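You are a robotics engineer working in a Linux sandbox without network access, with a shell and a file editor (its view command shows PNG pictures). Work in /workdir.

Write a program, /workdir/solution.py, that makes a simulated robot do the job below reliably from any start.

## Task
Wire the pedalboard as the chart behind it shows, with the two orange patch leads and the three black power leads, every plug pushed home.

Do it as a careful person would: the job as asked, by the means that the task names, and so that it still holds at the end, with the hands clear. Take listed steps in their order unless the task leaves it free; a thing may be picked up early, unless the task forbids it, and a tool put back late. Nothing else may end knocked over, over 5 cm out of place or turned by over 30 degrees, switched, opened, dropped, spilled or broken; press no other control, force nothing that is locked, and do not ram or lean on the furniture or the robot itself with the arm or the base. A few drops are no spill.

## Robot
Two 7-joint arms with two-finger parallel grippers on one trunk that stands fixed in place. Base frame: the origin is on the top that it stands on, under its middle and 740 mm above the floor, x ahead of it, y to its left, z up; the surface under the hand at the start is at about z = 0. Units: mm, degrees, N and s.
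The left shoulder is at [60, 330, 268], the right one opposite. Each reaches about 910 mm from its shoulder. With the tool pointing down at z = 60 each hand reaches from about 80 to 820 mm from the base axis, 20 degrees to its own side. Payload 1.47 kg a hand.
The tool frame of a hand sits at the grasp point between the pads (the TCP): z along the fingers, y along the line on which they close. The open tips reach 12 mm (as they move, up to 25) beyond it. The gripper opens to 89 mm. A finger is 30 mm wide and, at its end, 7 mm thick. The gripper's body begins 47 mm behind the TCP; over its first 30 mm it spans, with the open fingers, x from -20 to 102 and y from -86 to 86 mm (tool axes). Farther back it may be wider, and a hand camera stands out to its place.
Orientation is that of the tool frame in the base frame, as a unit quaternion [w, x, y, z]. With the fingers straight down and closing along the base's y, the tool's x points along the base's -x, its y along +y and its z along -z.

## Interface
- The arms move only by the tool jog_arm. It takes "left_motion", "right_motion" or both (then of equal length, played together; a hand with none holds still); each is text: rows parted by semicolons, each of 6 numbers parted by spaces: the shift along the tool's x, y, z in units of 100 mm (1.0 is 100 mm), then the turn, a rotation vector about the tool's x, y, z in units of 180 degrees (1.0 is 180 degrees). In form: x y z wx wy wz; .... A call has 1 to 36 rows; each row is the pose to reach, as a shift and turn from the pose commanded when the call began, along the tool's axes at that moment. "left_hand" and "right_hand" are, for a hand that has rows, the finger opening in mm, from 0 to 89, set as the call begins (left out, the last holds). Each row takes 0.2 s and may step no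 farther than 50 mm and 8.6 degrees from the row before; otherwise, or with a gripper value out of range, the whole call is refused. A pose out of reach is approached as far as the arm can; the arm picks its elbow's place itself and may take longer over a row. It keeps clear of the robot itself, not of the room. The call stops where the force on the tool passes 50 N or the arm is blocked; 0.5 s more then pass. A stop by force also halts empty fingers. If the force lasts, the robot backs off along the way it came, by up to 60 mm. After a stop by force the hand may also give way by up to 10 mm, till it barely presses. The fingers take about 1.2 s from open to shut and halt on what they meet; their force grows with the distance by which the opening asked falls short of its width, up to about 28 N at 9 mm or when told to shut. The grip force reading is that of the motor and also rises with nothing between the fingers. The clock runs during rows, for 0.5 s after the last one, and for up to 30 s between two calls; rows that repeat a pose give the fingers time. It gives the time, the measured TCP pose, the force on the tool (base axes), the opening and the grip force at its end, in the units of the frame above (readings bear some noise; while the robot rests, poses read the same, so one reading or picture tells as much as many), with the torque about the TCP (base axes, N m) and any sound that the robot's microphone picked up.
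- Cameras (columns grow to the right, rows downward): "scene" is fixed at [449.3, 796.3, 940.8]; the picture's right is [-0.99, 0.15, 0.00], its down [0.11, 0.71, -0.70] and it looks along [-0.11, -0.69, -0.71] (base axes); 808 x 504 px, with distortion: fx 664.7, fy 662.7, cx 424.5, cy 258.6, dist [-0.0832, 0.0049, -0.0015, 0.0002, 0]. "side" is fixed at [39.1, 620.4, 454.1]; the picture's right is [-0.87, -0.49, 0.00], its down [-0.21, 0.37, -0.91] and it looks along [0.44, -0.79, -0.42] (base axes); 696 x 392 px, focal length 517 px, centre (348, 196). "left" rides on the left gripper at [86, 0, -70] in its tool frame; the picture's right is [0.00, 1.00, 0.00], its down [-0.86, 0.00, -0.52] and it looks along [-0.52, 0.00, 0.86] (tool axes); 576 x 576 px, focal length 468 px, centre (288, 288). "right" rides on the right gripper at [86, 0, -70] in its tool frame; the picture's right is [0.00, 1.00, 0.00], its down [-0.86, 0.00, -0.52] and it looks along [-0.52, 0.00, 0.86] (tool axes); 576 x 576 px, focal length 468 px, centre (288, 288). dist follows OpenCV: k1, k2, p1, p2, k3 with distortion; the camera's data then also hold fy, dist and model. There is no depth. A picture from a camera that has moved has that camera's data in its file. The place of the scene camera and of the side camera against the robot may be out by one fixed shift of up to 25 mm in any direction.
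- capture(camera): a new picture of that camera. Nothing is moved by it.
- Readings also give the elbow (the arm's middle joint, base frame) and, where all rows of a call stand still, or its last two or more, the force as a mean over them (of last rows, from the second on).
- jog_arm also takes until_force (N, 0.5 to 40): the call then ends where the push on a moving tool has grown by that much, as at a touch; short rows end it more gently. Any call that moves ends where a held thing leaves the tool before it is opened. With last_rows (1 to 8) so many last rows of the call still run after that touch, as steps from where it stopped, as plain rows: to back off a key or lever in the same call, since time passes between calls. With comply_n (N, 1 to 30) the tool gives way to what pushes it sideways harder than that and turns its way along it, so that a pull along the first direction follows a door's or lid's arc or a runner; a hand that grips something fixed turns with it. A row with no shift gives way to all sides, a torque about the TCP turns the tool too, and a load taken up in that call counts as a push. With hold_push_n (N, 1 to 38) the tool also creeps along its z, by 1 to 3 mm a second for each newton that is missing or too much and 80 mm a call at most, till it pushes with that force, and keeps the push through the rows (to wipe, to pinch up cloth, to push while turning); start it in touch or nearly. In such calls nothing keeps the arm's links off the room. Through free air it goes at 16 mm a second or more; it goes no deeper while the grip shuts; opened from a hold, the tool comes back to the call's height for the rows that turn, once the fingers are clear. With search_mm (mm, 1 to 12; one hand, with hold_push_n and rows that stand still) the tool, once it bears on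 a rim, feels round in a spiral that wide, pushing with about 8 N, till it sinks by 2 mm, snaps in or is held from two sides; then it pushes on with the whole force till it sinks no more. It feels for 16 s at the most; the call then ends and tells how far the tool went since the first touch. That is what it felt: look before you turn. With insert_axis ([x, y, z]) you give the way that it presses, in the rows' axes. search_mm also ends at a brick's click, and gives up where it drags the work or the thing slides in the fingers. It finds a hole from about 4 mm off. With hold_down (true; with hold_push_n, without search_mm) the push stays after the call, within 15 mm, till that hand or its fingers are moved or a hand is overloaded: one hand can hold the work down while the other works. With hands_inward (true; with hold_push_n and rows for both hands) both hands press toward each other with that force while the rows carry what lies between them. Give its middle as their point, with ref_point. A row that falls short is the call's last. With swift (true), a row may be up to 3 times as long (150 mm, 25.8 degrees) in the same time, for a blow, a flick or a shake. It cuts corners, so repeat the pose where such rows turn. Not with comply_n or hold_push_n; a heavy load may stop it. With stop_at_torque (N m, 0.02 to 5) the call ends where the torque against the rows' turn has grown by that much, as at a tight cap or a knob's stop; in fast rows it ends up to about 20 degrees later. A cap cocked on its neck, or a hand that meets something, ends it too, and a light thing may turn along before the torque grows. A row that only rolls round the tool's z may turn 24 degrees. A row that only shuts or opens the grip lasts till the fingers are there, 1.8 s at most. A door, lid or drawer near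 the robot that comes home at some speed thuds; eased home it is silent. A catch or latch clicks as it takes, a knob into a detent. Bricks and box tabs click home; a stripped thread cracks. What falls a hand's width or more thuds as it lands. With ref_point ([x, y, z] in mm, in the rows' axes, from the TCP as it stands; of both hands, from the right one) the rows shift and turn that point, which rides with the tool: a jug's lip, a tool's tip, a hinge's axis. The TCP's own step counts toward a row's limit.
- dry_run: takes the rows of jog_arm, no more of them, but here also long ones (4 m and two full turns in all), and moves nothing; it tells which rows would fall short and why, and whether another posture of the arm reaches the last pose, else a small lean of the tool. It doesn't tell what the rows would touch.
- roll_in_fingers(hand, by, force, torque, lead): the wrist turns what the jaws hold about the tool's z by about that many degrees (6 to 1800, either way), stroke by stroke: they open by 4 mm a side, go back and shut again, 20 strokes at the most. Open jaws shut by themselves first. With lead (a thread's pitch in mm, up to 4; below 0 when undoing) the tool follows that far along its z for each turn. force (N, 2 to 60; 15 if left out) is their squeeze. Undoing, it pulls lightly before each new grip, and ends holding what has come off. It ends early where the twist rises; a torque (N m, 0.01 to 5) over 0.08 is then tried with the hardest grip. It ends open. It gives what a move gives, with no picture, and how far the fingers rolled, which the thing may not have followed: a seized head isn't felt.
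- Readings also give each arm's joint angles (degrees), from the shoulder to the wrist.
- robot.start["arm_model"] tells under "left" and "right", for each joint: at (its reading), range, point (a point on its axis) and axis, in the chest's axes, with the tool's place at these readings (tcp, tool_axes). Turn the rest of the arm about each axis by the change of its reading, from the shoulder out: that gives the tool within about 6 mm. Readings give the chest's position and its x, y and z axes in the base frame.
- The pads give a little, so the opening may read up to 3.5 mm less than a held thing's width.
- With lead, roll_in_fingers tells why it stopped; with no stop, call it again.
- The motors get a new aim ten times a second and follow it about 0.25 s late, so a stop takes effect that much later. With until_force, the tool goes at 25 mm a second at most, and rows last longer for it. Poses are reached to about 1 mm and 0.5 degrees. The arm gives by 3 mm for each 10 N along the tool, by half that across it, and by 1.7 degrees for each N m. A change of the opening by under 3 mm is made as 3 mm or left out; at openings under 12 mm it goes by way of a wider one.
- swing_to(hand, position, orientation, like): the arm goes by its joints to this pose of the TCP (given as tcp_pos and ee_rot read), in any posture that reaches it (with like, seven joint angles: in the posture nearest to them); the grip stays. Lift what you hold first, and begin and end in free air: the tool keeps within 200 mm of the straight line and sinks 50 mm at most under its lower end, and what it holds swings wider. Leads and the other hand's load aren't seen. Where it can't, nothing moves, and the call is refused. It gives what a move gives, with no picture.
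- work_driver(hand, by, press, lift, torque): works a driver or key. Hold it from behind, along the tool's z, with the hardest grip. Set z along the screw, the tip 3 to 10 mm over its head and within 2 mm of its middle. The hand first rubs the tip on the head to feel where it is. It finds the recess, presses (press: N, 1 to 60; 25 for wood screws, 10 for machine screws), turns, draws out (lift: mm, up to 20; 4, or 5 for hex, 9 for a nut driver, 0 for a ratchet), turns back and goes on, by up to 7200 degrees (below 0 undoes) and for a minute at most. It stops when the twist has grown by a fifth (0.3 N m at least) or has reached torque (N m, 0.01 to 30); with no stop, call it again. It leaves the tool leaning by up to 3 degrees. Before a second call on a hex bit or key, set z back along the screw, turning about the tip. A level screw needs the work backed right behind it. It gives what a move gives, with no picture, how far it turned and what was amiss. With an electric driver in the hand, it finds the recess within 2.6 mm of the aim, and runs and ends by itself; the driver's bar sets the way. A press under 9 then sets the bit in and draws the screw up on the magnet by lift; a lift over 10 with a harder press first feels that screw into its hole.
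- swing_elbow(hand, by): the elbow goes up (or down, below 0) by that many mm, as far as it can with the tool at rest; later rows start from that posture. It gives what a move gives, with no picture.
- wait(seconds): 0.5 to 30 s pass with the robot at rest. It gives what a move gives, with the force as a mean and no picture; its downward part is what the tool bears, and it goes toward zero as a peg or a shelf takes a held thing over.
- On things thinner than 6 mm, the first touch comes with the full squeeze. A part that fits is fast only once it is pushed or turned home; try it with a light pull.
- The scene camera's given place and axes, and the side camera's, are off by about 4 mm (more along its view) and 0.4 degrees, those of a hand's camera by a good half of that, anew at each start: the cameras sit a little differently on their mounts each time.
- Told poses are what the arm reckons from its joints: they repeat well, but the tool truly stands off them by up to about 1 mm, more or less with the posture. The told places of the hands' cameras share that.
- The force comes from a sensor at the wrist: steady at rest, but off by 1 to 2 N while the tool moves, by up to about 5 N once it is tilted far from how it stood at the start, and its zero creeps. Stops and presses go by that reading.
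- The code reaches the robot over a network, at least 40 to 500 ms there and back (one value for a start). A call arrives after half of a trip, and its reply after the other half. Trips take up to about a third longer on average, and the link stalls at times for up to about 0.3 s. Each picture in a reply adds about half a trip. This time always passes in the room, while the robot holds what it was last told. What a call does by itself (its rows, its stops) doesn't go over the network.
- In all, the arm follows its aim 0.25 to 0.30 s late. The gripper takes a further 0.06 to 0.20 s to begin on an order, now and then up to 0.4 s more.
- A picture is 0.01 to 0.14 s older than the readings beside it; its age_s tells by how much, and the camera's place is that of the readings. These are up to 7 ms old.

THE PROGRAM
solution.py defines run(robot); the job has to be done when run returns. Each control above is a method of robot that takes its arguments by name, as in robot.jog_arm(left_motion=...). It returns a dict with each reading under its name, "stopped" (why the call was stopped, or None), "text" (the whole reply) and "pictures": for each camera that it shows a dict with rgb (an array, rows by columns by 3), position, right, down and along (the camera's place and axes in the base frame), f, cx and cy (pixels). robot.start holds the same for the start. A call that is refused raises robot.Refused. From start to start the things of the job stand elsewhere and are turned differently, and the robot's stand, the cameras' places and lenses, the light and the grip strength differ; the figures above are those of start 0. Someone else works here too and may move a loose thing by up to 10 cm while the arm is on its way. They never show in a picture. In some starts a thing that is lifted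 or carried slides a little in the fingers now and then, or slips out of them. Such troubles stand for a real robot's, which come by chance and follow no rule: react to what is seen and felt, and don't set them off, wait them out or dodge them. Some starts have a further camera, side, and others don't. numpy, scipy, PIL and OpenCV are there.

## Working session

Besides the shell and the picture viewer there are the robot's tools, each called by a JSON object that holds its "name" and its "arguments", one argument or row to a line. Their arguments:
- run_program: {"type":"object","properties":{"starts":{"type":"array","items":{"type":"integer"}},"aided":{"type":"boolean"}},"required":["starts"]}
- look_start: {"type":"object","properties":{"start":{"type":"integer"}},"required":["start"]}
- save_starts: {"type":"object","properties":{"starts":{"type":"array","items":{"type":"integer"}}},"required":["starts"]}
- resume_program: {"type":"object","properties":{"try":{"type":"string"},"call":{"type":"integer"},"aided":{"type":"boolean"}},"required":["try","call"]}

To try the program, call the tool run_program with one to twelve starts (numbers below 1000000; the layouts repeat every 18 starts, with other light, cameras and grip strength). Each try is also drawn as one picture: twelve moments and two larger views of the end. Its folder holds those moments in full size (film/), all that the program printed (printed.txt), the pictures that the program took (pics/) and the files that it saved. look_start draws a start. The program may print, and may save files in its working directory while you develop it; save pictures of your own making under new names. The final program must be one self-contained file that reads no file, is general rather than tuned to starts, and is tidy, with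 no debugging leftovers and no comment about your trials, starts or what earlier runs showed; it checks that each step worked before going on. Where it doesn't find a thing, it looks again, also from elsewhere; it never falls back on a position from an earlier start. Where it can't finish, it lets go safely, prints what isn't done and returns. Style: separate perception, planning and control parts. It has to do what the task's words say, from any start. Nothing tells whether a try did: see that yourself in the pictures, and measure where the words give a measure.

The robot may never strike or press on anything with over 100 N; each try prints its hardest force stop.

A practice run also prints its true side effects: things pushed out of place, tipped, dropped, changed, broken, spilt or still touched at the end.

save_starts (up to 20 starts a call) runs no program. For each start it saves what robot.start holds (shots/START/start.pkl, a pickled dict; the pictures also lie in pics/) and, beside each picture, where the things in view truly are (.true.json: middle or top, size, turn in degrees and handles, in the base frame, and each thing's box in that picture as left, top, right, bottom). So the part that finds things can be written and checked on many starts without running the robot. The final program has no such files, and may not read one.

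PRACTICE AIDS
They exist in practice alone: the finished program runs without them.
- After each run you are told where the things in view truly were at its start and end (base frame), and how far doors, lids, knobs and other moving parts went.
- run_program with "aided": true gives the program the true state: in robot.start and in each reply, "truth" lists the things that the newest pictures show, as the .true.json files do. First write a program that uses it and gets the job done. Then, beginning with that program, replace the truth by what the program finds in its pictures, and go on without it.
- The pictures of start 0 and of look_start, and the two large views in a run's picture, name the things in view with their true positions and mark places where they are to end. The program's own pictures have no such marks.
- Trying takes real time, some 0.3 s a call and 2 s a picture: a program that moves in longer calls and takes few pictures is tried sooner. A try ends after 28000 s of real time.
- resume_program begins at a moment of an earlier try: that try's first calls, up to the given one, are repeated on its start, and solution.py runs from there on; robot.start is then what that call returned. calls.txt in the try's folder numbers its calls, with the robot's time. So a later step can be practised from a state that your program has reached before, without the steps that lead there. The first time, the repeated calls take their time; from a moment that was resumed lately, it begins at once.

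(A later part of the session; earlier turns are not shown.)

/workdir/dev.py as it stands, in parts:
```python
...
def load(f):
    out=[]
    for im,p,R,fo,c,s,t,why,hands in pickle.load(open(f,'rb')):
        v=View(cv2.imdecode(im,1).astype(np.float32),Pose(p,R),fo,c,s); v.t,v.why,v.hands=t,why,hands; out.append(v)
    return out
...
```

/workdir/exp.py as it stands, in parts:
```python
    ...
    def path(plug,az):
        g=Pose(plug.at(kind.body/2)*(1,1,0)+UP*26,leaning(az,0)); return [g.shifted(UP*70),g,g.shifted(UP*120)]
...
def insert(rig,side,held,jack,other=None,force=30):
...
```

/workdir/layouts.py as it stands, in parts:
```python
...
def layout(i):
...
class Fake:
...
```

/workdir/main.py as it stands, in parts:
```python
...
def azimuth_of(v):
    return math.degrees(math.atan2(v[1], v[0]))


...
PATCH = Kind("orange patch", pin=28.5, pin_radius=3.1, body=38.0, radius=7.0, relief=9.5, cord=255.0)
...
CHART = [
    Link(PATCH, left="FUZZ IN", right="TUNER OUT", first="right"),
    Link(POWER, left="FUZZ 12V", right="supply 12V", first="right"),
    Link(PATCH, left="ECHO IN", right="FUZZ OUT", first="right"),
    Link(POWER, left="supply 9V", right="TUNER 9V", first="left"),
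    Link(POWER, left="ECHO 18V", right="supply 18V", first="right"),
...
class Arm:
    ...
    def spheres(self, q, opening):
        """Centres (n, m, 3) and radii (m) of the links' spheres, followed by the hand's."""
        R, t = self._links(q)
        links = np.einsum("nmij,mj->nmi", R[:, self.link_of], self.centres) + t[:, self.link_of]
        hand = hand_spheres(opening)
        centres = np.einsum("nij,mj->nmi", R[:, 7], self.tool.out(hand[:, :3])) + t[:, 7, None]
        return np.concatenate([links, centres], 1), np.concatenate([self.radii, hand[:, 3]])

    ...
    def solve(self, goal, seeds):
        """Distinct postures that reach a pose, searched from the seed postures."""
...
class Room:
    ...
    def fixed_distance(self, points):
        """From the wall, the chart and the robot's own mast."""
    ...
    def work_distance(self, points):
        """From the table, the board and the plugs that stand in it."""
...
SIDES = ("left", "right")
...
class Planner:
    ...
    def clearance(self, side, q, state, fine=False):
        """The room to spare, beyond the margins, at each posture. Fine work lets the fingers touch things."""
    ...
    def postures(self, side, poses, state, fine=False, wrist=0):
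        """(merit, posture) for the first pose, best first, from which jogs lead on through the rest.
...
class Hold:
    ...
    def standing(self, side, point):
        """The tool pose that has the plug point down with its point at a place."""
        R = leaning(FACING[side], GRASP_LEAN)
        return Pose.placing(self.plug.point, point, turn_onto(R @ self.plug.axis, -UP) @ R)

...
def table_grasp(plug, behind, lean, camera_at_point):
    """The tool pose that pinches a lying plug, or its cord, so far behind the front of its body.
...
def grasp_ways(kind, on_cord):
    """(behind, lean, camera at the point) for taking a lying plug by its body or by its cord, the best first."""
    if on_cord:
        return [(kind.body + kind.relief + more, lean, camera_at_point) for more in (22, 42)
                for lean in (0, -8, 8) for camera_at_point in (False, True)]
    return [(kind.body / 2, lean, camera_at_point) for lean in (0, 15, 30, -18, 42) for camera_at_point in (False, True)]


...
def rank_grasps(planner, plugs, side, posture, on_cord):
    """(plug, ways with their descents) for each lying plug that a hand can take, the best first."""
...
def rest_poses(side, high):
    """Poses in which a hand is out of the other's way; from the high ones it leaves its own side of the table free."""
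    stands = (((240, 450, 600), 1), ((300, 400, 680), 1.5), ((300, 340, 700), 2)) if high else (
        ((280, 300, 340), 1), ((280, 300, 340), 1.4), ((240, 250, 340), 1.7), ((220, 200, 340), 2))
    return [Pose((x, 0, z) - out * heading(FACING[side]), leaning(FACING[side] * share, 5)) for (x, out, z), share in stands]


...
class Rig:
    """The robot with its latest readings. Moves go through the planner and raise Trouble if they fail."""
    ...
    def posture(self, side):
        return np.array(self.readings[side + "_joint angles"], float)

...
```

```bash
cd /workdir && for f in src/d_control.py; do echo "=== $f"; cat $f; done; cat dev.py; cat fake.py; cat layouts.py
```

```text
=== src/d_control.py
# ======================================================================================
# Control: the robot's calls
# ======================================================================================

class Refusal(Trouble):
    """The robot refused a call."""


class Rig:
    """The robot with its latest readings. Moves go through the planner and raise Trouble if they fail."""

    def __init__(self, robot):
        self.robot = robot
        self.readings = robot.start
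        self.arms = {side: Arm(robot.start, side) for side in SIDES}
        centres, radii = self.arms["right"].spheres(self.posture("right")[None], self.opening("right"))
        self.room = Room(wall_y=(centres[0, :, 1] - radii).min() + 8)
        self.planner = Planner(self.arms, self.room)
        self.mounts = {side: np.zeros(6) for side in SIDES}

    def pose(self, side):
        w, x, y, z = self.readings[side + "_ee_rot"]
        return Pose(np.array(self.readings[side + "_tcp_pos"], float), Rotation.from_quat([x, y, z, w]).as_matrix())

    def posture(self, side):
        return np.array(self.readings[side + "_joint angles"], float)

    def opening(self, side):
        return float(self.readings[side + "_opening"])

    def force(self, side):
        return np.array(self.readings[side + "_ft_force"], float)

    def state(self):
        return {side: (self.posture(side), self.opening(side)) for side in SIDES}

    def _call(self, name, **arguments):
        try:
            self.readings = getattr(self.robot, name)(**arguments)
        except self.robot.Refused as refusal:
            raise Refusal(f"{name} was refused: {refusal}") from refusal
        return self.readings["stopped"]

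    def look(self, side):
        picture = self.robot.capture(camera=side)["pictures"][side]
        return View.of(picture, side).corrected(self.mounts[side])

    def wait(self, seconds):
        self._call("wait", seconds=seconds)

    def grip(self, side, opening):
        """Sets the fingers and returns the opening that they reach."""
        self._call("jog_arm", **{side + "_motion": "0 0 0 0 0 0", side + "_hand": float(opening)})
        return self.opening(side)

    def jog(self, goals, step=30.0, **options):
        """Straight moves of one hand or both, unchecked. Returns why the robot stopped, if it did."""
        gaps = [self.pose(side).gap(goal) for side, goal in goals.items()]
        count = max(max(math.ceil(distance / step), math.ceil(angle / 6)) for distance, angle in gaps)
        count = min(36, max(1, count))
        for side, goal in goals.items():
            now = self.pose(side)
            whole = np.concatenate([now.into(goal.p) / 100, Rotation.from_matrix(now.R.T @ goal.R).as_rotvec() / math.pi])
            options[side + "_motion"] = "; ".join(" ".join(f"{value:.5f}" for value in whole * (k + 1) / count)
                                                  for k in range(count))
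        return self._call("jog_arm", **options)

    def swing(self, side, postures):
        """Moves an arm by its joints through the postures, in smaller steps where the robot refuses a whole one."""
        for q in postures:
            pose = self.arms[side].pose(q)
            x, y, z, w = Rotation.from_matrix(pose.R).as_quat().tolist()
            try:
                stopped = self._call("swing_to", hand=side, position=pose.p.tolist(), orientation=[w, x, y, z], like=q.tolist())
            except Refusal:
                if np.abs(q - self.posture(side)).max() < 15:
                    raise
                self.swing(side, [(q + self.posture(side)) / 2, q])
            else:
                if stopped:
                    raise Trouble(stopped)

    def _with_growing_caution(self, move):
        """Makes a planned move, planning it anew with wider margins whenever the robot refuses it."""
        try:
            for self.planner.caution in (0, 10, 22, 36):
                with contextlib.suppress(Refusal):
                    return move()
        finally:
            self.planner.caution = 0
        raise NoWay("the robot refuses the move")

    def travel(self, side, choices, fine=False, wrist=0, keep=None):
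        """Takes a hand round all obstacles to the start of the best of several lists of poses.

        The rest of that list can then be jogged through. Returns the index of the list.
        """
        def move():
            found = self.planner.route(side, choices, self.state(), fine, wrist, keep)
            if found is None:
                raise NoWay(f"the {side} hand has no free way to {np.round(choices[0][0].p)}")
            self.swing(side, found[1])
            return found[0]

        return self._with_growing_caution(move)

    def glide(self, choices, fine=True, **options):
        """Checked straight moves along the first of the choices that keeps clear; returns its index.

        A choice gives a list of poses for one hand, or lists of equal length for both.
        """
        def set_elbows():
            for index, paths in enumerate(choices):
                whole = {side: [self.pose(side), *poses] for side, poses in paths.items()}
                swings = self.planner.elbow_swings(whole, self.state(), fine)
                if swings is not None:
                    for side, postures in swings.items():
                        self.swing(side, postures)
                    return index
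            raise NoWay(f"no straight move to {[np.round(poses[-1].p).tolist() for poses in choices[0].values()]} keeps clear")

        chosen = self._with_growing_caution(set_elbows)
        for poses in zip(*choices[chosen].values()):
            stopped = self.jog(dict(zip(choices[chosen], poses)), **options)
            if stopped:
                raise Trouble(stopped)
        return chosen

    def push(self, side, axis, force, search):
        """Feels for a hole along a tool-frame axis and pushes into it. Returns whether it snapped."""
        self._call("jog_arm", **{side + "_motion": "; ".join(["0 0 0 0 0 0"] * 3)}, hold_push_n=force,
                   search_mm=search, insert_axis=np.asarray(axis).tolist())
        return "snap" in str(self.readings.get("heard", ""))

    def settle(self, side, goal):
        """Takes out what a move has fallen short by."""
        for _ in range(2):
            distance, angle = self.pose(side).gap(goal)
            if distance < 0.45 and angle < 0.4:
                break
            self.jog({side: goal})

import sys,pickle,time,traceback; sys.path.insert(0,'/workdir')
from main import *
import main
np.set_printoptions(precision=1,suppress=True,linewidth=200)
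def things(r):
    t=r.get('truth'); t=t['things'] if isinstance(t,dict) else t
    return t or []
class Dev(Job):
    saved=None
    def look(self,side):
        v=super().look(side); self.saved=self.saved or []
        self.saved.append((cv2.imencode('.png',v.rgb.astype(np.uint8))[1],v.camera.p,v.camera.R,v.focal,v.centre,v.side,self.rig.readings['clock'],sys._getframe(1).f_code.co_name,
                           {s:(self.rig.pose(s).p,self.rig.pose(s).R,self.rig.opening(s),(self.holds[s].plug.front,self.holds[s].plug.axis) if s in self.holds else None) for s in SIDES}))
        return v
    def audit(self,label,only=None):
        if 'truth' not in self.rig.readings and 'truth' not in self.rig.robot.start: return
        T=[t for t in things(self.rig.robot.capture(camera='scene')) if 'plug' in t['name']]
        for s,h in self.holds.items():
            pose=self.rig.pose(s); k=h.plug.kind; c=h.plug.at(k.length/2-k.pin)
            if not T or only not in (None,s): continue
            t=min(T,key=lambda t:np.linalg.norm(pose.into(t['centre'])-c))
            self.say(f"  [{label}] {s} in-hand error {pose.into(t['centre'])-c} tilt {t['tilt']} vs {angle_between(h.plug.carried_by(pose).axis,-UP):.0f} opening {self.rig.opening(s)}")
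    def shut_on(self,side,plug):
        ok=super().shut_on(side,plug); self.look(side); self.say(f'  shut {ok} score {plug.score:.2f} tilt {angle_between(plug.axis,-UP):.0f} opening {self.rig.opening(side)}'); return ok
    def __init__(self,robot):
        super().__init__(robot); rig=self.rig; call=rig._call; rig.n=0; self.calls=[]
        def logged(name,**k):
            self.calls.append((name,k,rig.readings['clock'],rig.state()))
            try: r=call(name,**k)
            except Trouble:
                self.say(f"    REFUSED {k.get('hand')} {rig.posture(k['hand']) if 'hand' in k else ''} -> {np.array(k.get('like',0))} at {np.array(k.get('position',0))}"); raise
            rig.n+=1; heard=rig.readings.get('heard')
            if 'insert_axis' not in k and (r or heard): self.say(f"    {sys._getframe(2).f_code.co_name}/{sys._getframe(3).f_code.co_name}: {str(r)[:90]} heard {heard}")
            return r
        rig._call=logged
    def hang(self,side):
        super().hang(side)
        if not self.holds[side].upright: self.audit('hung')
    def slide_up(self,*a,**k):
        super().slide_up(*a,**k); self.audit('over',a[0]); self.look(a[0])
    def plug_in(self,side,jack):
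        rig=self.rig; push=rig.push
        def p(*a):
            r=push(*a); self.say(f"  push {r} miss {self.holds[side].plug.carried_by(rig.pose(side)).front-self.jack_place(jack)} {str(rig.readings['stopped'])[30:70]}"); return r
        rig.push=p
        try: super().plug_in(side,jack); (len(self.holds) or 'truth' not in rig.robot.start or leads(self,'done'))
        finally: del rig.push
def run(robot,cls=Dev):
    job=cls(robot)
    hp=main.hanging_plug
    def hanging(views,kind,near,reach):
        p=hp(views,kind,near,reach); job.say(f'  hanging off {p.at(kind.body/2)-near} tilt {angle_between(p.axis,-UP):.0f} score {p.score:.2f}'); return p
    main.hanging_plug=hanging
    lp=main.lying_plugs; rp=main.refine_plug
    def lying(view,kind,room):
        P=lp(view,kind,room); job.say('  lying '+' '.join(f'{p.front[0]:.0f},{p.front[1]:.0f}:{p.score:.2f}' for p in P)); return P
    main.lying_plugs=lying
    def refine(views,plug,*a):
        p=rp(views,plug,*a)
        if sys._getframe(1).f_code.co_name=='pick_plug': job.say(f'  close {p.front} moved {np.linalg.norm(p.front-plug.front):.1f} score {p.score:.2f} way {sys._getframe(1).f_locals["way"]}')
        return p
    main.refine_plug=refine
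    try: job.run()
    except Exception: traceback.print_exc(limit=-3,file=sys.stdout)
    finally:
        print('standing',len(job.room.standing)); print('_'*2600); pickle.dump(job.saved,open('views.pkl','wb')); pickle.dump(job.calls,open('calls.pkl','wb'))
def load(f):
    out=[]
    for im,p,R,fo,c,s,t,why,hands in pickle.load(open(f,'rb')):
        v=View(cv2.imdecode(im,1).astype(np.float32),Pose(p,R),fo,c,s); v.t,v.why,v.hands=t,why,hands; out.append(v)
    return out
def resumed(robot,start,board,wall,standing=(),cls=Dev):
    s=pickle.load(open(f'/workdir/shots/{start%18}/start.pkl','rb'))
    class F: start=s
    job=cls(F); job.rig.robot=robot; job.rig.readings=robot.start; job.room.board=board_frame(*board); job.room.wall_y=wall
    job.place=hand_over_place(job.room.board)
    for link in CHART:
        for j in (link.left,link.right):
            if j in standing: job.room.standing[j]=link.kind
    return job
def sheet(V,name,cols=3,gamma=0.7):
    ims=[(255*(v.rgb/255)**gamma).astype(np.uint8)[:,:,::-1].copy() for v in V]
    for im,v in zip(ims,V):
        if hasattr(v,'t'): cv2.putText(im,f'{v.t:.0f} {v.side} {v.why}',(4,18),0,0.6,(0,255,255),2)
    while len(ims)%cols: ims.append(ims[0]*0)
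    cv2.imwrite(name,np.vstack([np.hstack(ims[k:k+cols]) for k in range(0,len(ims),cols)]))
def nominal(kind):
    ax=leaning(0,GRASP_LEAN).T@-UP
    return Hold(Plug(kind,GRASP_POINT+GRASP_BEHIND[kind]*ax,ax),True)
def leads(job,label):
    T=things(job.rig.robot.capture(camera='scene')); job.say(f"  [{label}] "+str([(t['name'][:1],job.room.board.into(t['centre']).round().tolist()) for t in T if 'lead' in t['name'] and t['centre'][2]>40]))
"""Kinematic stand-in: checks that the planner finds every move of the job in a layout."""
import sys,io,contextlib; sys.path.insert(0,'/workdir')
from layouts import *
import main
class KRobot:
    class Refused(Exception): pass
    def __init__(s,start):
        s.start=start; s.arms={h:Arm(start,h) for h in SIDES}; s.q={h:np.array(start[h+'_joint angles'],float) for h in SIDES}
        s.op={h:88.8 for h in SIDES}; s.t=0; s.calls=0; s.pics=0; s.width=12; s.swings=0; s.log=[]
    def read(s,**k):
        r={'clock':s.t,'stopped':None,**k}; s.calls+=1
        for h in SIDES:
            p=s.arms[h].pose(s.q[h]); x,y,z,w=Rotation.from_matrix(p.R).as_quat()
            r.update({h+'_tcp_pos':p.p,h+'_ee_rot':[w,x,y,z],h+'_joint angles':s.q[h],h+'_opening':s.op[h],h+'_ft_force':[0,0,0],h+'_grip_force':0})
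        return r
    def capture(s,camera): s.pics+=1; return {'pictures':s.start['pictures']}
    def wait(s,seconds): s.t+=seconds; return s.read()
    def swing_to(s,hand,position,orientation,like):
        s.log.append((hand,np.array(position),np.array(like)-s.q[hand])); s.q[hand]=np.array(like); s.t+=1.8; s.swings+=1; return s.read()
    def jog_arm(s,**k):
        stop=None; n=1
        for h in SIDES:
            if h+'_hand' in k: s.op[h]=k[h+'_hand'] or s.width
            if h+'_motion' in k:
                rows=[np.array(r.split(),float) for r in k[h+'_motion'].split(';')]; p=s.arms[h].pose(s.q[h]); n=len(rows)
                if 'insert_axis' in k: rows=[np.r_[np.array(k['insert_axis'])*((PATCH if s.width>13 else POWER).pin+4)/100,0,0,0]]
                P=[p]+[Pose(p.out(r[:3]*100),p.R@Rotation.from_rotvec(r[3:]*np.pi).as_matrix()) for r in rows]
                tr,good=s.arms[h].follow(s.q[h][None],P); s.q[h]=tr[-1,0]
                if not good[0]: stop='fell short'
        s.t+=0.2*n+0.6
        return s.read(stopped=stop,**({'heard':'snap'} if 'insert_axis' in k else {}))
def play(i,seed=0,place=None,fail=None):
    st,b,w,P=layout(i); R=KRobot(st); job=Job(R); rng=np.random.default_rng(seed)
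    leads=[]
    while P:
        a=P.pop(0); k=min((k for k in range(len(P)) if P[k].kind is a.kind),key=lambda k:abs(np.linalg.norm(P[k].front-a.front)-36)+angle_between(P[k].axis,a.axis)); leads.append((a,P.pop(k)))
    main.find_board=lambda v:b; main.calibrate=lambda v,bb:(b,job.rig.mounts,{'left':3,'right':3}); main.find_wall=lambda v,bb:w
    main.jack_centre=lambda *a:None; main.moved=lambda *a:False; main.LYING_SCORE=main.HANGING_SCORE=0.4
    if place is not None: main.hand_over_place=lambda b:np.array(place,float)
    def lying(view,kind,room):
        R.width=2*kind.radius; side=job.last_side; cam=job.rig.pose(side).out(CAMERA_IN_TOOL)
        return [p for l in leads for p in l if p.kind is kind and np.abs(p.front-cam)[:2].max()<230]
    main.lying_plugs=lying
    def look(side): job.last_side=side; R.pics+=1; return View.of(st['pictures'][side],side)
    job.look=look
    main.refine_plug=lambda v,p,*a:Plug(p.kind,p.front,p.axis,1)
    main.hanging_plug=lambda v,kind,near,reach:Plug(kind,near+rng.normal(0,12,3)-UP*kind.body/2,unit(-UP+rng.normal(0,0.2,3)*(1,1,0)),1)
    pp=job.pick_plug
    def pick_plug(side,plug,way):
        R.width=2*plug.kind.radius-0.5 if way[0]<plug.kind.body else 3; pp(side,plug,way); R.width=2*plug.kind.radius-0.5; leads[:]=[l for l in leads if not any(p is plug for p in l)]
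        if way[0]>plug.kind.body: print('by cord')
    job.pick_plug=pick_plug
    hg=job.hang; hangs=[]
    def hang(side):
        n=len(R.log); hg(side); L=R.log[n:]
        if L: hangs.append(f"{side[0]}{len(L)}:{sum(np.abs(d[:6]).max() for _,_,d in L):.0f}/{sum(abs(d[6]) for _,_,d in L):.0f}/x{max(p[0] for _,p,_ in L):.0f}")
    job.hang=hang
    out=io.StringIO(); t=time.time()
    try:
        with contextlib.redirect_stdout(out): job.run()
        res='ok'
    except Trouble as e: res='FAILED'
    bad=[l for l in out.getvalue().split('\n') if l and not any(w in l for w in (' has a ','is plugged','board is at'))]
    print(i,res,len(job.room.standing),f't {R.t:.0f} calls {R.calls} swings {R.swings} pics {R.pics} cpu {time.time()-t:.0f}',bad[:3],' '.join(hangs),flush=True)
if __name__=='__main__':
    for i in sys.argv[1].split(','): play(int(i),place=eval(sys.argv[2]) if len(sys.argv)>2 else None)
import sys,time,pickle,json,glob; sys.path.insert(0,'/workdir')
from main import *
np.set_printoptions(precision=0,suppress=True,linewidth=200)
BOARDS={0:(399.4,-130),5:(283,-185),6:(300,-70),9:(346,-225),11:(376,-165),17:(345,-130)}
def layout(i):
    s=pickle.load(open(f'/workdir/shots/{i}/start.pkl','rb')); P={}
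    for f in sorted(glob.glob(f'/workdir/shots/{i}/pics/*.true.json')):
        for t in json.load(open(f))['things']:
            if 'plug' in t['name']:
                k=PATCH if 'orange' in t['name'] else POWER; ax=heading(t['yaw']-90)
                P[tuple(t['centre'])]=Plug(k,np.array(t['centre'])+ax*(k.length/2-k.pin),ax)
    x,y=BOARDS.get(i,(398,-80))
    return s,board_frame(x,y,64.3,0),y-408,list(P.values())
class Fake:
    class Refused(Exception): pass
    def __init__(s,start): s.start=start
```

```bash
cd /workdir && cat src/e_job.py
```

```text
# ======================================================================================
# The job
# ======================================================================================

MOST_TROUBLES = 6


class Job:
    def __init__(self, robot):
        self.rig = Rig(robot)
        self.room = self.rig.room
        self.holds = {}
        self.place = None
        self.missed = []

    def say(self, text):
        print(f"{self.rig.readings['clock']:.0f} s: {text}")

    def look(self, side):
        return self.rig.look(side)

    # ---- Finding the board

    def park(self, side, high=False):
        poses = rest_poses(side, high)
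        if all(self.rig.pose(side).gap(pose)[0] > 10 for pose in poses):
            self.rig.travel(side, [[pose] for pose in poses], wrist=1)

    def look_from(self, side, poses):
        """A view from the best of the poses, as a list that is empty if the hand can't get there."""
        try:
            self.rig.travel(side, [[pose] for pose in poses])
        except NoWay:
            return []
        return [self.look(side)]

    def locate_board(self):
        views = [View.of(self.rig.robot.start["pictures"][side], side) for side in SIDES]
        self.room.board = find_board(views)
        for side in ("right", "left"):
            self.park(side)
            if self.room.board is None:
                views.append(self.look(side))
                self.room.board = find_board(views[-1:]) or find_board(views)
        for x, y in ((320, -120), (320, 80), (220, -200), (380, -260)):
            if self.room.board is None:
                views += self.look_from("left", [viewpoint((x, y, 0), azimuth, 5, 470) for azimuth in (-90, -50, -130)])
                self.room.board = find_board(views[-1:]) or find_board(views)
        if self.room.board is None:
            raise Trouble("the pedalboard is not to be seen")
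        return views

    def survey(self):
        """Finds the board and the wall, and how the cameras sit on the hands."""
        views = self.locate_board()
        middle = self.room.board.out((25, 0, 0))
        stands = [(0, 22, 230), (35, 8, 270), (-28, -5, 280), (60, 0, 300), (10, -12, 300), (0, 5, 340)]
        for side in ("left", "right"):
            found = []
            for turned, lean, distance in stands:
                if len(found) < 3:
                    azimuth = FACING[side] * (1 + turned / 90)
                    found += self.look_from(side, [viewpoint(middle, azimuth, lean, distance)])
            views += found
            self.park(side)
        self.room.board, self.rig.mounts, used = calibrate(views, self.room.board)
        if min(used.values()) < 2:
            raise Trouble("the jacks don't show in enough pictures")
        wall_y = find_wall([view.corrected(self.rig.mounts[view.side]) for view in views], self.room.board)
        if wall_y is not None:
            self.room.wall_y = min(wall_y, self.room.wall_y + 15)
        self.place = hand_over_place(self.room.board)
        self.say(f"the board is at {np.round(self.room.board.p, 1)}, the wall at y = {self.room.wall_y:.0f}")

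    # ---- Picking a lead up

    def search_stands(self, kind):
        """(hand, place on the table) to look at, the likeliest first."""
        x, y, _ = self.room.board.p
        right = [("right", (x - 130, y - 285)), ("right", (x + 20, y - 285))]
        left = [("left", (x - 170, y + 300)), ("left", (x - 20, y + 300))]
        front = [("right", (x - 210, y - 110)), ("left", (x - 210, y + 90))]
        far = [("left", (x - 120, y + 520))]
        return right + front + left + far if kind is PATCH else left + front + far + right

    def pick(self, kind):
        for side, (x, y) in self.search_stands(kind):
            self.rig.grip(side, 89)
            target = np.array([max(x, 190), y, 0])
            views = self.look_from(side, [viewpoint(target, azimuth, -12, 340, 17) for azimuth in (180, FACING[side], 0, -FACING[side])])
            plugs = [plug for view in views for plug in lying_plugs(view, kind, self.room)]
            if self.pick_among(plugs, side):
                return
            self.park(side)
        self.missed.clear()
        raise Trouble(f"no {kind.name} lead is to be seen where a hand can take it")

    def pick_among(self, plugs, looker):
        """Tries the best grasp of the plugs that a hand can get to. False if there is none."""
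        rig = self.rig
        plugs = [plug for plug in plugs if sum(np.linalg.norm(plug.front - place) < 10 for place in self.missed) < 2]
        for on_cord, side in itertools.product((False, True), (looker, OTHER[looker])):
            for plug, options in rank_grasps(rig.planner, plugs, side, rig.posture(side), on_cord):
                with contextlib.suppress(NoWay):
                    self.park(OTHER[side], high=plug.front @ heading(FACING[side]) > 40)
                    rig.grip(side, TABLE_OPENING)
                    way, _ = options[rig.travel(side, [poses for _, poses in options], fine=True)]
                    self.pick_plug(side, plug, way)
                    return True
        return False

    def pick_plug(self, side, plug, way):
        """Takes a plug, or the cord behind it, from a pose above it."""
        rig, kind = self.rig, plug.kind
        self.missed.append(plug.front)
        rig.glide([{side: [table_grasp(plug, *way).shifted(70 * UP)]}])
        plug = refine_plug([self.look(side)], plug, (3, 3, 0), (0.08, 0.08, 0), (2.5, 1.6, 1.0))
        if plug.score < LYING_SCORE:
            raise Trouble(f"the plug is no longer at {np.round(plug.front)}")
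        grasp = table_grasp(plug, *way)
        rig.glide([{side: [grasp.shifted(45 * UP), grasp.shifted(14 * UP)]}])
        rig.jog({side: grasp}, until_force=5)
        width = 2 * kind.radius - 0.6 if way[0] < kind.body else 2.5
        if rig.pose(side).p[2] - grasp.p[2] > 4 or abs(rig.grip(side, 0) - width) > 1.8:
            rig.grip(side, TABLE_OPENING)
            rig.jog({side: grasp.shifted(70 * UP)})
            raise Trouble(f"the fingers did not get hold of the plug at {np.round(plug.front)}")
        self.holds[side] = Hold(plug.seen_from(rig.pose(side)), upright=False)
        self.say(f"the {side} hand has a {kind.name} lead")
        rig.jog({side: grasp.shifted(70 * UP)})

    # ---- Getting both plugs upright

    def check_holds(self):
        for side in list(self.holds):
            if self.rig.opening(side) < (8 if self.holds[side].upright else 1.2):
                del self.holds[side]
                raise Trouble(f"the plug has slipped out of the {side} hand")

    def hang(self, side):
        """Lifts a lead till its other plug hangs free, and brings that to the hand-over place."""
        rig, hold = self.rig, self.holds[side]
        pose = rig.pose(side)
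        if np.linalg.norm(hold.hang_place(pose) - self.place) < 30 and rig.posture(side)[6] > -120:
            return
        rise = 150 - hold.hang_place(pose)[2]
        if rise > 10:
            across = (self.place - pose.p) * (1, 1, 0)
            rig.glide([{side: [Pose(pose.p + (rise - less) * UP + share * across + (ahead, 0, 0), pose.R)]}
                       for less in (0, 50, 100, 180) for share, ahead in ((0, 0), (0, 80), (0.3, 0), (0.3, 80), (0.6, 0), (0.6, 80))], step=15)
            self.check_holds()
        floor = min(rig.pose(side).p[2], self.place[2] + hold.plug.kind.cord - 80) - 30
        ahead = max(rig.pose(side).p[0] + 20, self.room.board.p[0], 350)
        goals = [[hold.dangling(side, self.place, lean, turned)]
                 for turned in (0, 25, -25) for lean in ((10, 18) if hold.upright else (15, 30))]
        try:
            rig.travel(side, goals, keep=lambda p, R: (p[:, 2] > floor) & (p[:, 0] < ahead) & (R[:, 2, 2] < -0.4))
        except NoWay:
            rig.travel(side, goals, keep=lambda p, R: p[:, 2] > floor - 80)
        self.check_holds()

    def still_view(self, side):
        """A view once the hanging plug has stopped swinging."""
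        for seconds in (8, 6, 8, 10, 15, 20):
            self.rig.wait(seconds)
            self.check_holds()
            views = [self.look(side), self.look(side)]
            if not moved(*views):
                break
        return views[1]

    def find_hanging(self, side):
        rig, holder = self.rig, OTHER[side]
        kind, near = self.holds[holder].plug.kind, self.holds[holder].hang_place(rig.pose(holder))
        views = []
        self.room.hanging = (near - 60 * UP, near + 280 * UP)
        try:
            for stands, reach in ((((30, 115), (-26, 115), (0, 100)), 45), (((45, 190), (-12, 190), (15, 170)), 90)):
                for turned, back in stands:
                    azimuths = [FACING[side] * (1 + (turned + more) / 90) for more in (0, 10, -10)]
                    rig.travel(side, [[Pose.placing(GRASP_POINT, near - back * heading(azimuth) + (back - 55) * UP, leaning(azimuth, lean))]
                                      for lean in (25, 10) for azimuth in azimuths], wrist=1)
                    views.append(self.still_view(side) if len(views) % 3 == 0 else self.look(side))
                plug = hanging_plug(views[-3:], kind, near, reach)
                if plug.score > HANGING_SCORE:
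                    return plug, views[-3:]
        finally:
            self.room.hanging = None
        raise Trouble("the hanging plug is not to be seen")

    def take_hanging(self, side):
        rig = self.rig
        rig.grip(side, 60)
        plug, views = self.find_hanging(side)
        grasps = [upright_grasp(plug, FACING[side] + turned) for turned in (0, 15, -15, 30, -30, 50, -50)]
        grasp, way_in = grasps[rig.glide([{side: [grasp.shifted(-55 * way_in), grasp]} for grasp, way_in in grasps], step=14)]
        rig.settle(side, grasp)
        again = refine_plug(views + 2 * [self.look(side)], plug, (1, 1, 1), (0.03, 0.03, 0.03), (1.5, 1.0))
        if again.score < HANGING_SCORE or np.linalg.norm(again.front - plug.front) > 4 or not self.shut_on(side, again):
            rig.grip(side, 60)
            rig.jog({side: grasp.shifted(-70 * way_in)})
            raise Trouble("the fingers missed the hanging plug")
        self.say(f"the {side} hand has a plug upright")

    def shut_on(self, side, plug):
        """Shuts the fingers on a plug that stands or hangs between them. Returns whether they hold it."""
        if abs(self.rig.grip(side, 0) - 2 * plug.kind.radius) > 2.5:
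            return False
        held = plug.seen_from(self.rig.pose(side))
        self.holds[side] = Hold(Plug(held.kind, held.front * (1, 0, 1), unit(held.axis * (1, 0, 1))), upright=True)
        return True

    def side_by_side(self, height, apart=140):
        """Poses with both plugs level with each other, so far above the hand-over place."""
        return {side: hold.carrying(side, self.place + height * UP - apart / 2 * heading(FACING[side]), GRASP_LEAN)
                for side, hold in self.holds.items()}

    def come_level(self):
        self.rig.glide([{side: [pose] for side, pose in self.side_by_side(height, apart).items()}
                        for height, apart in ((120, 140), (150, 160), (60, 140))])
        self.check_holds()

    def let_hang(self, side):
        """Lowers this hand's plug till it all but hangs from the other hand, and lets it go."""
        rig, holder, hold = self.rig, OTHER[side], self.holds[side]
        self.come_level()
        back = -heading(FACING[side])
        rig.glide([{holder: [self.holds[holder].dangling(holder, self.place, 10)],
                    side: [hold.carrying(side, self.place + 25 * back + slack * UP, lean)]}
                   for slack in (25, 60) for lean in ((GRASP_LEAN,) if hold.upright else (55, 45, 35))])
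        self.check_holds()
        rig.grip(side, 60)
        del self.holds[side]
        pose = rig.pose(side)
        rig.glide([{side: [pose.shifted(far * back + up * UP)]} for far, up in ((70, 40), (55, 70), (40, 40))])

    # ---- Plugging in

    def jack_place(self, jack):
        return self.room.board.out(JACKS[jack])

    def carry_to_board(self, link):
        """Brings the first plug over the board, with the second waiting beside it and higher up."""
        rig, first, second = self.rig, link.first, OTHER[link.first]
        self.come_level()
        place = self.jack_place(link.jack(first))
        over = place + self.room.board.R @ slide_starts(link.jack(first), self.room.standing)[0] / 2
        waiting = [place + far * heading(FACING[first] * (1 + turned / 90)) + 0.33 * link.kind.cord * UP
                   for far, turned in ((125, 20), (125, 45), (140, 20), (140, 45), (140, 70))]
        rig.glide([{side: [self.holds[side].standing(side, point * (1, 1, 0) + 240 * UP), self.holds[side].standing(side, point)]
                    for side, point in ((first, over + 125 * UP), (second, point))} for point in waiting])
        self.check_holds()

    def slide_up(self, side, place, offset, thorough):
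        """Brings the held plug's point down beside a jack and along the top to just over it."""
        rig, hold = self.rig, self.holds[side]
        start = hold.standing(side, place + offset + (2 if thorough else 4) * UP)
        height = max(rig.pose(side).p[2] - start.p[2], 90)
        rig.glide([{side: [start.shifted(up * UP), start.shifted(22 * UP)]} for up in (max(height, 120), height, 50)], step=20)
        self.check_holds()
        if rig.jog({side: start}, until_force=6):
            rig.jog({side: rig.pose(side).shifted(3 * UP)})
        if offset.any():
            low = rig.pose(side).p[2] - start.p[2]
            for shift in ([-offset - 9 * unit(offset)] if thorough else []) + [-offset]:
                rig.jog({side: start.shifted(shift + max(low, 0) * UP)}, until_force=6)

    def push_home(self, side, place):
        """Pushes the held plug into the jack under it. Returns whether it snapped home."""
        rig, hold = self.rig, self.holds[side]
        for force, search in ((32, 6), (38, 9)):
            snapped = rig.push(side, hold.plug.axis, force, search)
            miss = hold.plug.carried_by(rig.pose(side)).front - place
            if snapped and np.linalg.norm(miss[:2]) < 14:
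                return True
            if miss[2] > hold.plug.kind.pin - 3:
                rig.jog({side: rig.pose(side).shifted(6 * UP)})
                rig.jog({side: hold.standing(side, place + 3 * UP)}, until_force=6)
        rig.jog({side: rig.pose(side).shifted((hold.plug.kind.pin + 25) * UP)}, step=8)
        return False

    def plug_in(self, side, jack):
        """Plugs the held plug in, lets it go and draws the hand away."""
        rig, hold, place = self.rig, self.holds[side], self.jack_place(jack)
        for attempt, offset in enumerate(slide_starts(jack, self.room.standing)):
            self.slide_up(side, place, self.room.board.R @ offset, thorough=attempt > 0)
            if self.push_home(side, place):
                break
        else:
            hold.upright = False
            raise Trouble(f"the plug did not snap into {jack}")
        rig.grip(side, 2 * hold.plug.kind.radius + 7)
        del self.holds[side]
        self.room.standing[jack] = hold.plug.kind
        self.say(f"{jack} is plugged")
        self.draw_away(side)

    def draw_away(self, side):
        """Draws an open hand back and up from the board, taking care not to pull on a cord."""
        rig, back = self.rig, -heading(FACING[side])
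        rig.jog({side: rig.pose(side).shifted(30 * back + 45 * UP)}, until_force=6)
        pose = rig.pose(side)
        rig.glide([{side: [pose.shifted(far * back + up * UP)]} for far, up in ((70, 110), (40, 120), (10, 120), (10, 70))], until_force=6)

    def pull_out(self, side, jack):
        """Takes a standing plug upright and pulls it out of its jack."""
        rig, kind = self.rig, self.room.standing[jack]
        plug = Plug(kind, self.jack_place(jack), -UP)
        grasp, way_in = upright_grasp(plug, FACING[side])
        rig.grip(side, 2 * kind.radius + 7)
        del self.room.standing[jack]
        try:
            before = grasp.shifted(45 * UP - 30 * way_in)
            rig.travel(side, [[before.shifted(110 * UP - far * way_in), before, grasp] for far in (40, 10)], fine=True, wrist=1)
            rig.glide([{side: [before]}])
            rig.jog({side: grasp}, until_force=8)
            if rig.pose(side).gap(grasp)[0] > 3 or not self.shut_on(side, plug):
                rig.grip(side, 2 * kind.radius + 7)
                self.draw_away(side)
                raise Trouble(f"the fingers did not get hold of the plug in {jack}")
        except Trouble:
            self.room.standing[jack] = kind
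            raise
        rig.jog({side: grasp.shifted((kind.pin + 45) * UP)}, step=4)
        self.check_holds()

    # ---- The whole

    def next_step(self, link):
        """Does what brings a link nearer to done, going by what the hands hold and what is plugged."""
        self.check_holds()
        plugged = [side for side in SIDES if link.jack(side) in self.room.standing]
        awry = [side for side, hold in self.holds.items() if not hold.upright]
        if plugged:
            side = OTHER[plugged[0]]
            if side in self.holds and not awry:
                self.plug_in(side, link.jack(side))
            else:
                self.pull_out(plugged[0], link.jack(plugged[0]))
        elif not self.holds:
            for side in SIDES:
                self.park(side)
            self.pick(link.kind)
        elif len(self.holds) == 1:
            side, = self.holds
            self.hang(side)
            self.take_hanging(OTHER[side])
        elif awry:
            self.let_hang(awry[0])
        else:
            self.carry_to_board(link)
            self.plug_in(link.first, link.jack(link.first))

    def is_done(self, link):
        return link.left in self.room.standing and link.right in self.room.standing

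    def inspect(self):
        """Looks at the board from both sides, and strikes off the plugs whose jacks are seen to be empty."""
        for side in SIDES:
            self.park(side)
        for side in SIDES:
            middle = self.room.board.out((25, -60 * np.sign(FACING[side]), 0))
            for view in self.look_from(side, [viewpoint(middle, FACING[side], lean, far) for lean, far in ((0, 300), (5, 340))]):
                for jack in list(self.room.standing):
                    if jack_centre(view, self.jack_place(jack), 1.5) is not None:
                        self.say(f"{jack} is empty")
                        del self.room.standing[jack]
            self.park(side)

    def wire(self, link):
        """Works on a link till it is done or has gone wrong too often."""
        troubles = 0
        while not self.is_done(link) and troubles < MOST_TROUBLES:
            try:
                self.next_step(link)
            except Trouble as trouble:
                self.say(trouble)
                troubles += 1
        self.let_go()

    def let_go(self):
        """Sets down what the hands still hold, as low as they can get, and opens them."""
        for side, hold in list(self.holds.items()):
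            pose = self.rig.pose(side)
            with contextlib.suppress(Trouble):
                self.rig.glide([{side: [Pose(pose.p * (1, 1, 0) + height * UP, pose.R)]} for height in range(70, 400, 40)], until_force=6)
            self.rig.grip(side, 2 * hold.plug.kind.radius + 10)
            del self.holds[side]
            with contextlib.suppress(Trouble):
                self.draw_away(side)
                self.park(side)

    def run(self):
        self.survey()
        for _ in range(2):
            for link in CHART:
                self.wire(link)
            self.inspect()
            if all(map(self.is_done, CHART)):
                break


def run(robot):
    job = Job(robot)
    try:
        job.run()
    except Trouble as trouble:
        job.say(trouble)
        with contextlib.suppress(Trouble):
            job.let_go()
    for link in CHART:
        if not job.is_done(link):
            print(f"not done: the {link.kind.name} lead from {link.right} to {link.left}")
```

```bash
cd /workdir && cat > tmp/l9.py <<'E'
import sys; sys.path.insert(0,'/workdir')
from layouts import *
st,b,w,P=layout(9)
for p in P: print(p.kind.name,p.front,azimuth_of(p.axis))
print(b.p,w)
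for f in sorted(glob.glob('/workdir/shots/9/pics/*.true.json'))[:1]:
    for t in json.load(open(f))['things']: print(t['name'],t['centre'],t.get('size'),t.get('yaw'))
E
python3 tmp/l9.py; ls shots/9/pics
```

```text
orange patch [ 168. -309.    7.] 168.0
orange patch [ 161. -344.    7.] 168.0
orange patch [ 255. -504.    7.] 158.00000000000003
orange patch [ 242. -537.    7.] 158.00000000000003
black power [301.  53.   6.] -168.0
black power [309.  18.   6.] -168.0
black power [166.  47.   6.] -156.0
black power [181.  14.   6.] -156.0
black power [152. 202.   6.] -147.0
black power [172. 172.   6.] -147.0
[ 346. -225.   64.] -633
orange patch lead [259.0, -369.0, 4.0] None None
orange patch plug [177.0, -311.0, 7.0] [14.0, 14.0, 76.0] -102.0
orange patch plug [170.0, -346.0, 7.0] [14.0, 14.0, 76.0] -102.0
orange patch lead [350.0, -561.0, 3.0] None None
orange patch plug [264.0, -508.0, 7.0] [14.0, 14.0, 76.0] -112.0
orange patch plug [251.0, -541.0, 7.0] [14.0, 14.0, 76.0] -112.0
black power lead [422.0, 62.0, 3.0] None None
black power plug [315.0, 56.0, 6.0] [12.0, 12.0, 48.0] -78.0
black power plug [323.0, 21.0, 6.0] [12.0, 12.0, 48.0] -78.0
black power lead [282.0, 80.0, 3.0] None None
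black power plug [179.0, 53.0, 6.0] [12.0, 12.0, 48.0] -66.0
black power plug [194.0, 20.0, 6.0] [12.0, 12.0, 48.0] -66.0
black power lead [266.0, 246.0, 4.0] None None
black power plug [164.0, 210.0, 6.0] [12.0, 12.0, 48.0] -57.0
black power plug [184.0, 180.0, 6.0] [12.0, 12.0, 48.0] -57.0
wiring chart [586.0, -166.0, 133.0] [420.0, 193.0, 265.0] -90.0
000_left.json
000_left.png
000_left.true.json
000_right.json
000_right.png
000_right.true.json
000_scene.json
000_scene.png
000_scene.true.json
000_side.json
000_side.png
000_side.true.json
```

View /workdir/shots/9/pics/000_scene.png

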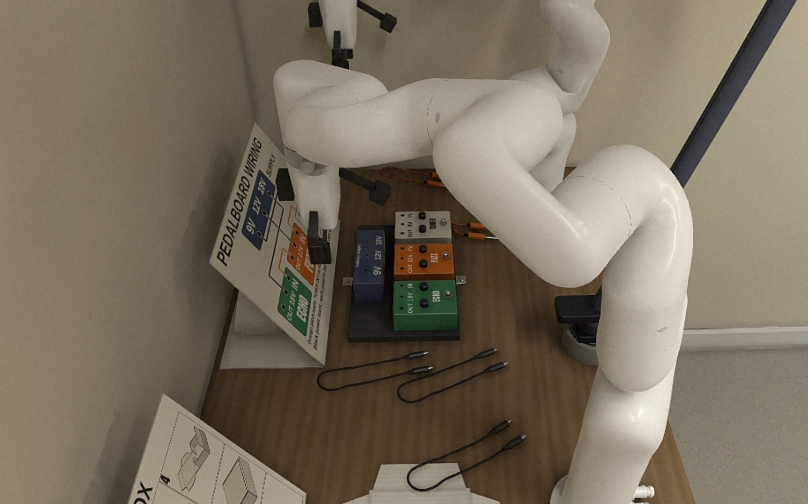

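View /workdir/shots/9/pics/000_right.png

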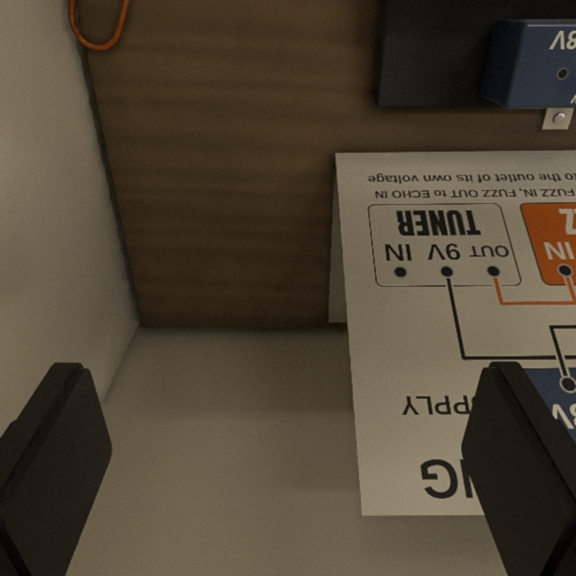

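View /workdir/shots/9/pics/000_side.png

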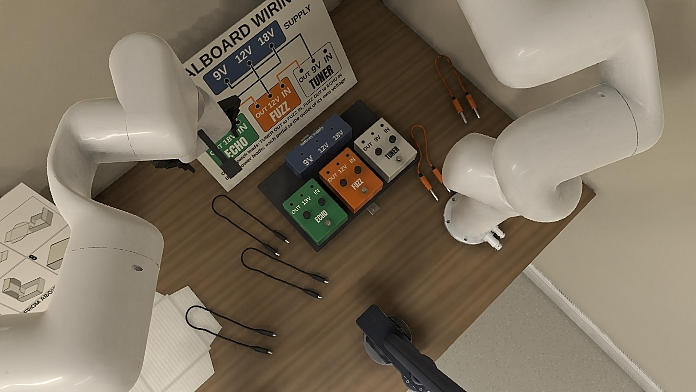

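```bash
cd /workdir && cat > tmp/l9.py <<'E'
import sys; sys.path.insert(0,'/workdir')
from layouts import *
st,b,w,P=layout(9)
rig=Rig(Fake(st)); rig.room.board=b; rig.room.wall_y=w
for link in CHART[:2]:
    for j in (link.left,link.right): rig.room.standing[j]=link.kind
pl=rig.planner
for side in SIDES:
  for on_cord in (False,True):
    r=rank_grasps(pl,P[:2],side,rig.posture(side),on_cord)
    print(side,on_cord,[(p.front,[(o[0],len(o[1])) for o in opts]) for p,opts in r])
for plug in P[:2]:
  for way in grasp_ways(PATCH,False):
    g=table_grasp(plug,*way)
    for side in SIDES:
        q=rig.arms[side].solve(g,pl.seeds)
        if len(q):
            c=pl.clearance(side,q,{side:(q[0],27)},True)
            k=np.argmax(c)
            cen,rad=rig.arms[side].spheres(q[k][None],27)
            print(side,plug.front,way,len(q),f'{c[k]:.0f}',q[k],'fixed %.0f'%(rig.room.fixed_distance(cen[0,6:])-rad[6:]).min(), 'work %.0f'%(rig.room.work_distance(cen[0,-14:])-rad[-14:]).min())
        else: print(side,plug.front,way,'no ik')
E
python3 tmp/l9.py
```

```text
left False [(array([ 161., -344.,    7.]), [((19.0, 0, True), 2), ((19.0, 0, False), 2)]), (array([ 168., -309.,    7.]), [((19.0, 0, True), 2), ((19.0, 0, False), 2)])]
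left True []
right False []
right True []
left [ 168. -309.    7.] (19.0, 0, False) 35 13 [-141.  -82. -100.   72.  -79.   83.   97.] fixed 181 work 5
right [ 168. -309.    7.] (19.0, 0, False) 11 2 [  31.   -9.  -19.  168.  172.  -21. -148.] fixed 158 work 5
left [ 168. -309.    7.] (19.0, 0, True) 40 86 [ 44.  68.  59.  73. -58.  70. -87.] fixed 175 work 24
right [ 168. -309.    7.] (19.0, 0, True) 9 -28 [ 92. -32. -60. 176. 125. -34.  97.] fixed 65 work 24
left [ 168. -309.    7.] (19.0, 15, False) 39 -76 [ -79. -109.   53.   63.  137.  122.   45.] fixed -22 work -17
right [ 168. -309.    7.] (19.0, 15, False) 9 -76 [131. 101. -92. 177.  79. 113. -37.] fixed 3 work -17
left [ 168. -309.    7.] (19.0, 15, True) 36 21 [ 45.  73.  60.  62. -45.  75. -98.] fixed 173 work 7
right [ 168. -309.    7.] (19.0, 15, True) 5 -12 [  51. -113.  -94.  177.  -81.  120. -114.] fixed 17 work 7
left [ 168. -309.    7.] (19.0, 30, False) 40 -148 [-131.  -88. -100.   40.  -52.   93.   75.] fixed 123 work -35
right [ 168. -309.    7.] (19.0, 30, False) 44 -148 [-123.   35.  108.  170.  -32.   60.   36.] fixed 29 work -35
left [ 168. -309.    7.] (19.0, 30, True) 36 -55 [-117. -110.  -13.   41. -136.  121. -106.] fixed 30 work -12
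right [ 168. -309.    7.] (19.0, 30, True) 33 -55 [-141.   21.  133.  172.  -13.   54. -159.] fixed 97 work -12
left [ 168. -309.    7.] (19.0, -18, False) 41 121 [-139.  -78. -103.   80.  -93.   85.  109.] fixed 189 work 32
right [ 168. -309.    7.] (19.0, -18, False) no ik
left [ 168. -309.    7.] (19.0, -18, True) 41 149 [ 63.  51.  28.  83. -50.  54. -80.] fixed 169 work 39
right [ 168. -309.    7.] (19.0, -18, True) no ik
left [ 168. -309.    7.] (19.0, 42, False) no ik
right [ 168. -309.    7.] (19.0, 42, False) 47 -223 [ 75. -99. -97. 154. -61. 113.  71.] fixed -35 work -54
left [ 168. -309.    7.] (19.0, 42, True) no ik
right [ 168. -309.    7.] (19.0, 42, True) 19 -134 [-101.   57.   83.  158.  -44.   81. -130.] fixed -40 work -32
left [ 161. -344.    7.] (19.0, 0, False) 39 13 [-131.  -82. -104.   57.  -75.   83.   93.] fixed 142 work 5
right [ 161. -344.    7.] (19.0, 0, False) 10 -8 [  45.  -15.  -40.  171.  154.  -23. -138.] fixed 121 work 5
left [ 161. -344.    7.] (19.0, 0, True) 40 100 [ 61.  64.  36.  60. -35.  65. -97.] fixed 159 work 27
right [ 161. -344.    7.] (19.0, 0, True) 5 -48 [-119.   22.  130.  173.  141.  -26.   62.] fixed 90 work 27
left [ 161. -344.    7.] (19.0, 15, False) 38 -69 [ -88. -103.   49.   42.  143.  115.   53.] fixed 21 work -15
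right [ 161. -344.    7.] (19.0, 15, False) 5 -69 [  42.   10.  -57.  158. -166.  -32.  163.] fixed 165 work -15
left [ 161. -344.    7.] (19.0, 15, True) 39 25 [ -85.  -97.   65.   41.  126.  110. -131.] fixed 38 work 8
right [ 161. -344.    7.] (19.0, 15, True) 4 -26 [  38. -113.  -93.  178.  -81.  122. -126.] fixed 46 work 8
left [ 161. -344.    7.] (19.0, 30, False) no ik
right [ 161. -344.    7.] (19.0, 30, False) 42 -119 [  57. -113.  -94.  163.  -71.  127.   66.] fixed 3 work -28
left [ 161. -344.    7.] (19.0, 30, True) no ik
right [ 161. -344.    7.] (19.0, 30, True) 40 -55 [ 109.   40. -105.  170.   42.   68.  149.] fixed 142 work -12
left [ 161. -344.    7.] (19.0, -18, False) 44 124 [-126.  -69. -124.   68.  -74.   73.  103.] fixed 191 work 33
right [ 161. -344.    7.] (19.0, -18, False) no ik
left [ 161. -344.    7.] (19.0, -18, True) 41 149 [ 58.  65.  47.  69. -66.  68. -78.] fixed 162 work 39
right [ 161. -344.    7.] (19.0, -18, True) no ik
left [ 161. -344.    7.] (19.0, 42, False) no ik
right [ 161. -344.    7.] (19.0, 42, False) 42 -112 [  67. -113.  -96.  152.  -65.  129.   71.] fixed -10 work -26
left [ 161. -344.    7.] (19.0, 42, True) no ik
right [ 161. -344.    7.] (19.0, 42, True) 19 -98 [  67. -113.  -96.  152.  -65.  129. -109.] fixed -10 work -22
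```

```bash
cd /workdir && cat > tmp/l9b.py <<'E'
import sys; sys.path.insert(0,'/workdir')
from layouts import *
st,b,w,P=layout(9)
rig=Rig(Fake(st)); rig.room.board=b; rig.room.wall_y=w
for link in CHART[:2]:
    for j in (link.left,link.right): rig.room.standing[j]=link.kind
pl=rig.planner
r=rank_grasps(pl,P[:2],'left',rig.posture('left'),False)
state=rig.state()
for pose in rest_poses('right',True):
    found=pl.postures('right',[pose],state,False,1)
    print(pose.p,len(found))
    for m,q in found[:3]:
        print('  ',f'{m:.0f}',q)
        for p,opts in r:
            for way,poses in opts:
                s2={'left':(state['left'][0],27),'right':(q,89)}
                f=pl.postures('left',poses,s2,True)
                print('      ',p.front,way,len(f),f[:1])
E
python3 tmp/l9b.py
```

```text
[ 240. -450.  600.] 34
   33 [-65. -20.  13.  67.  11. 137.  45.]
       [ 161. -344.    7.] (19.0, 0, True) 0 []
       [ 161. -344.    7.] (19.0, 0, False) 0 []
       [ 168. -309.    7.] (19.0, 0, True) 0 []
       [ 168. -309.    7.] (19.0, 0, False) 0 []
   32 [-57. -20.   9.  67.   9. 136.  48.]
       [ 161. -344.    7.] (19.0, 0, True) 0 []
       [ 161. -344.    7.] (19.0, 0, False) 0 []
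       [ 168. -309.    7.] (19.0, 0, True) 0 []
       [ 168. -309.    7.] (19.0, 0, False) 0 []
   32 [-49. -20.   5.  67.   8. 136.  51.]
       [ 161. -344.    7.] (19.0, 0, True) 0 []
       [ 161. -344.    7.] (19.0, 0, False) 0 []
       [ 168. -309.    7.] (19.0, 0, True) 0 []
       [ 168. -309.    7.] (19.0, 0, False) 0 []
[ 300. -400.  680.] 0
[ 300. -340.  700.] 0
```

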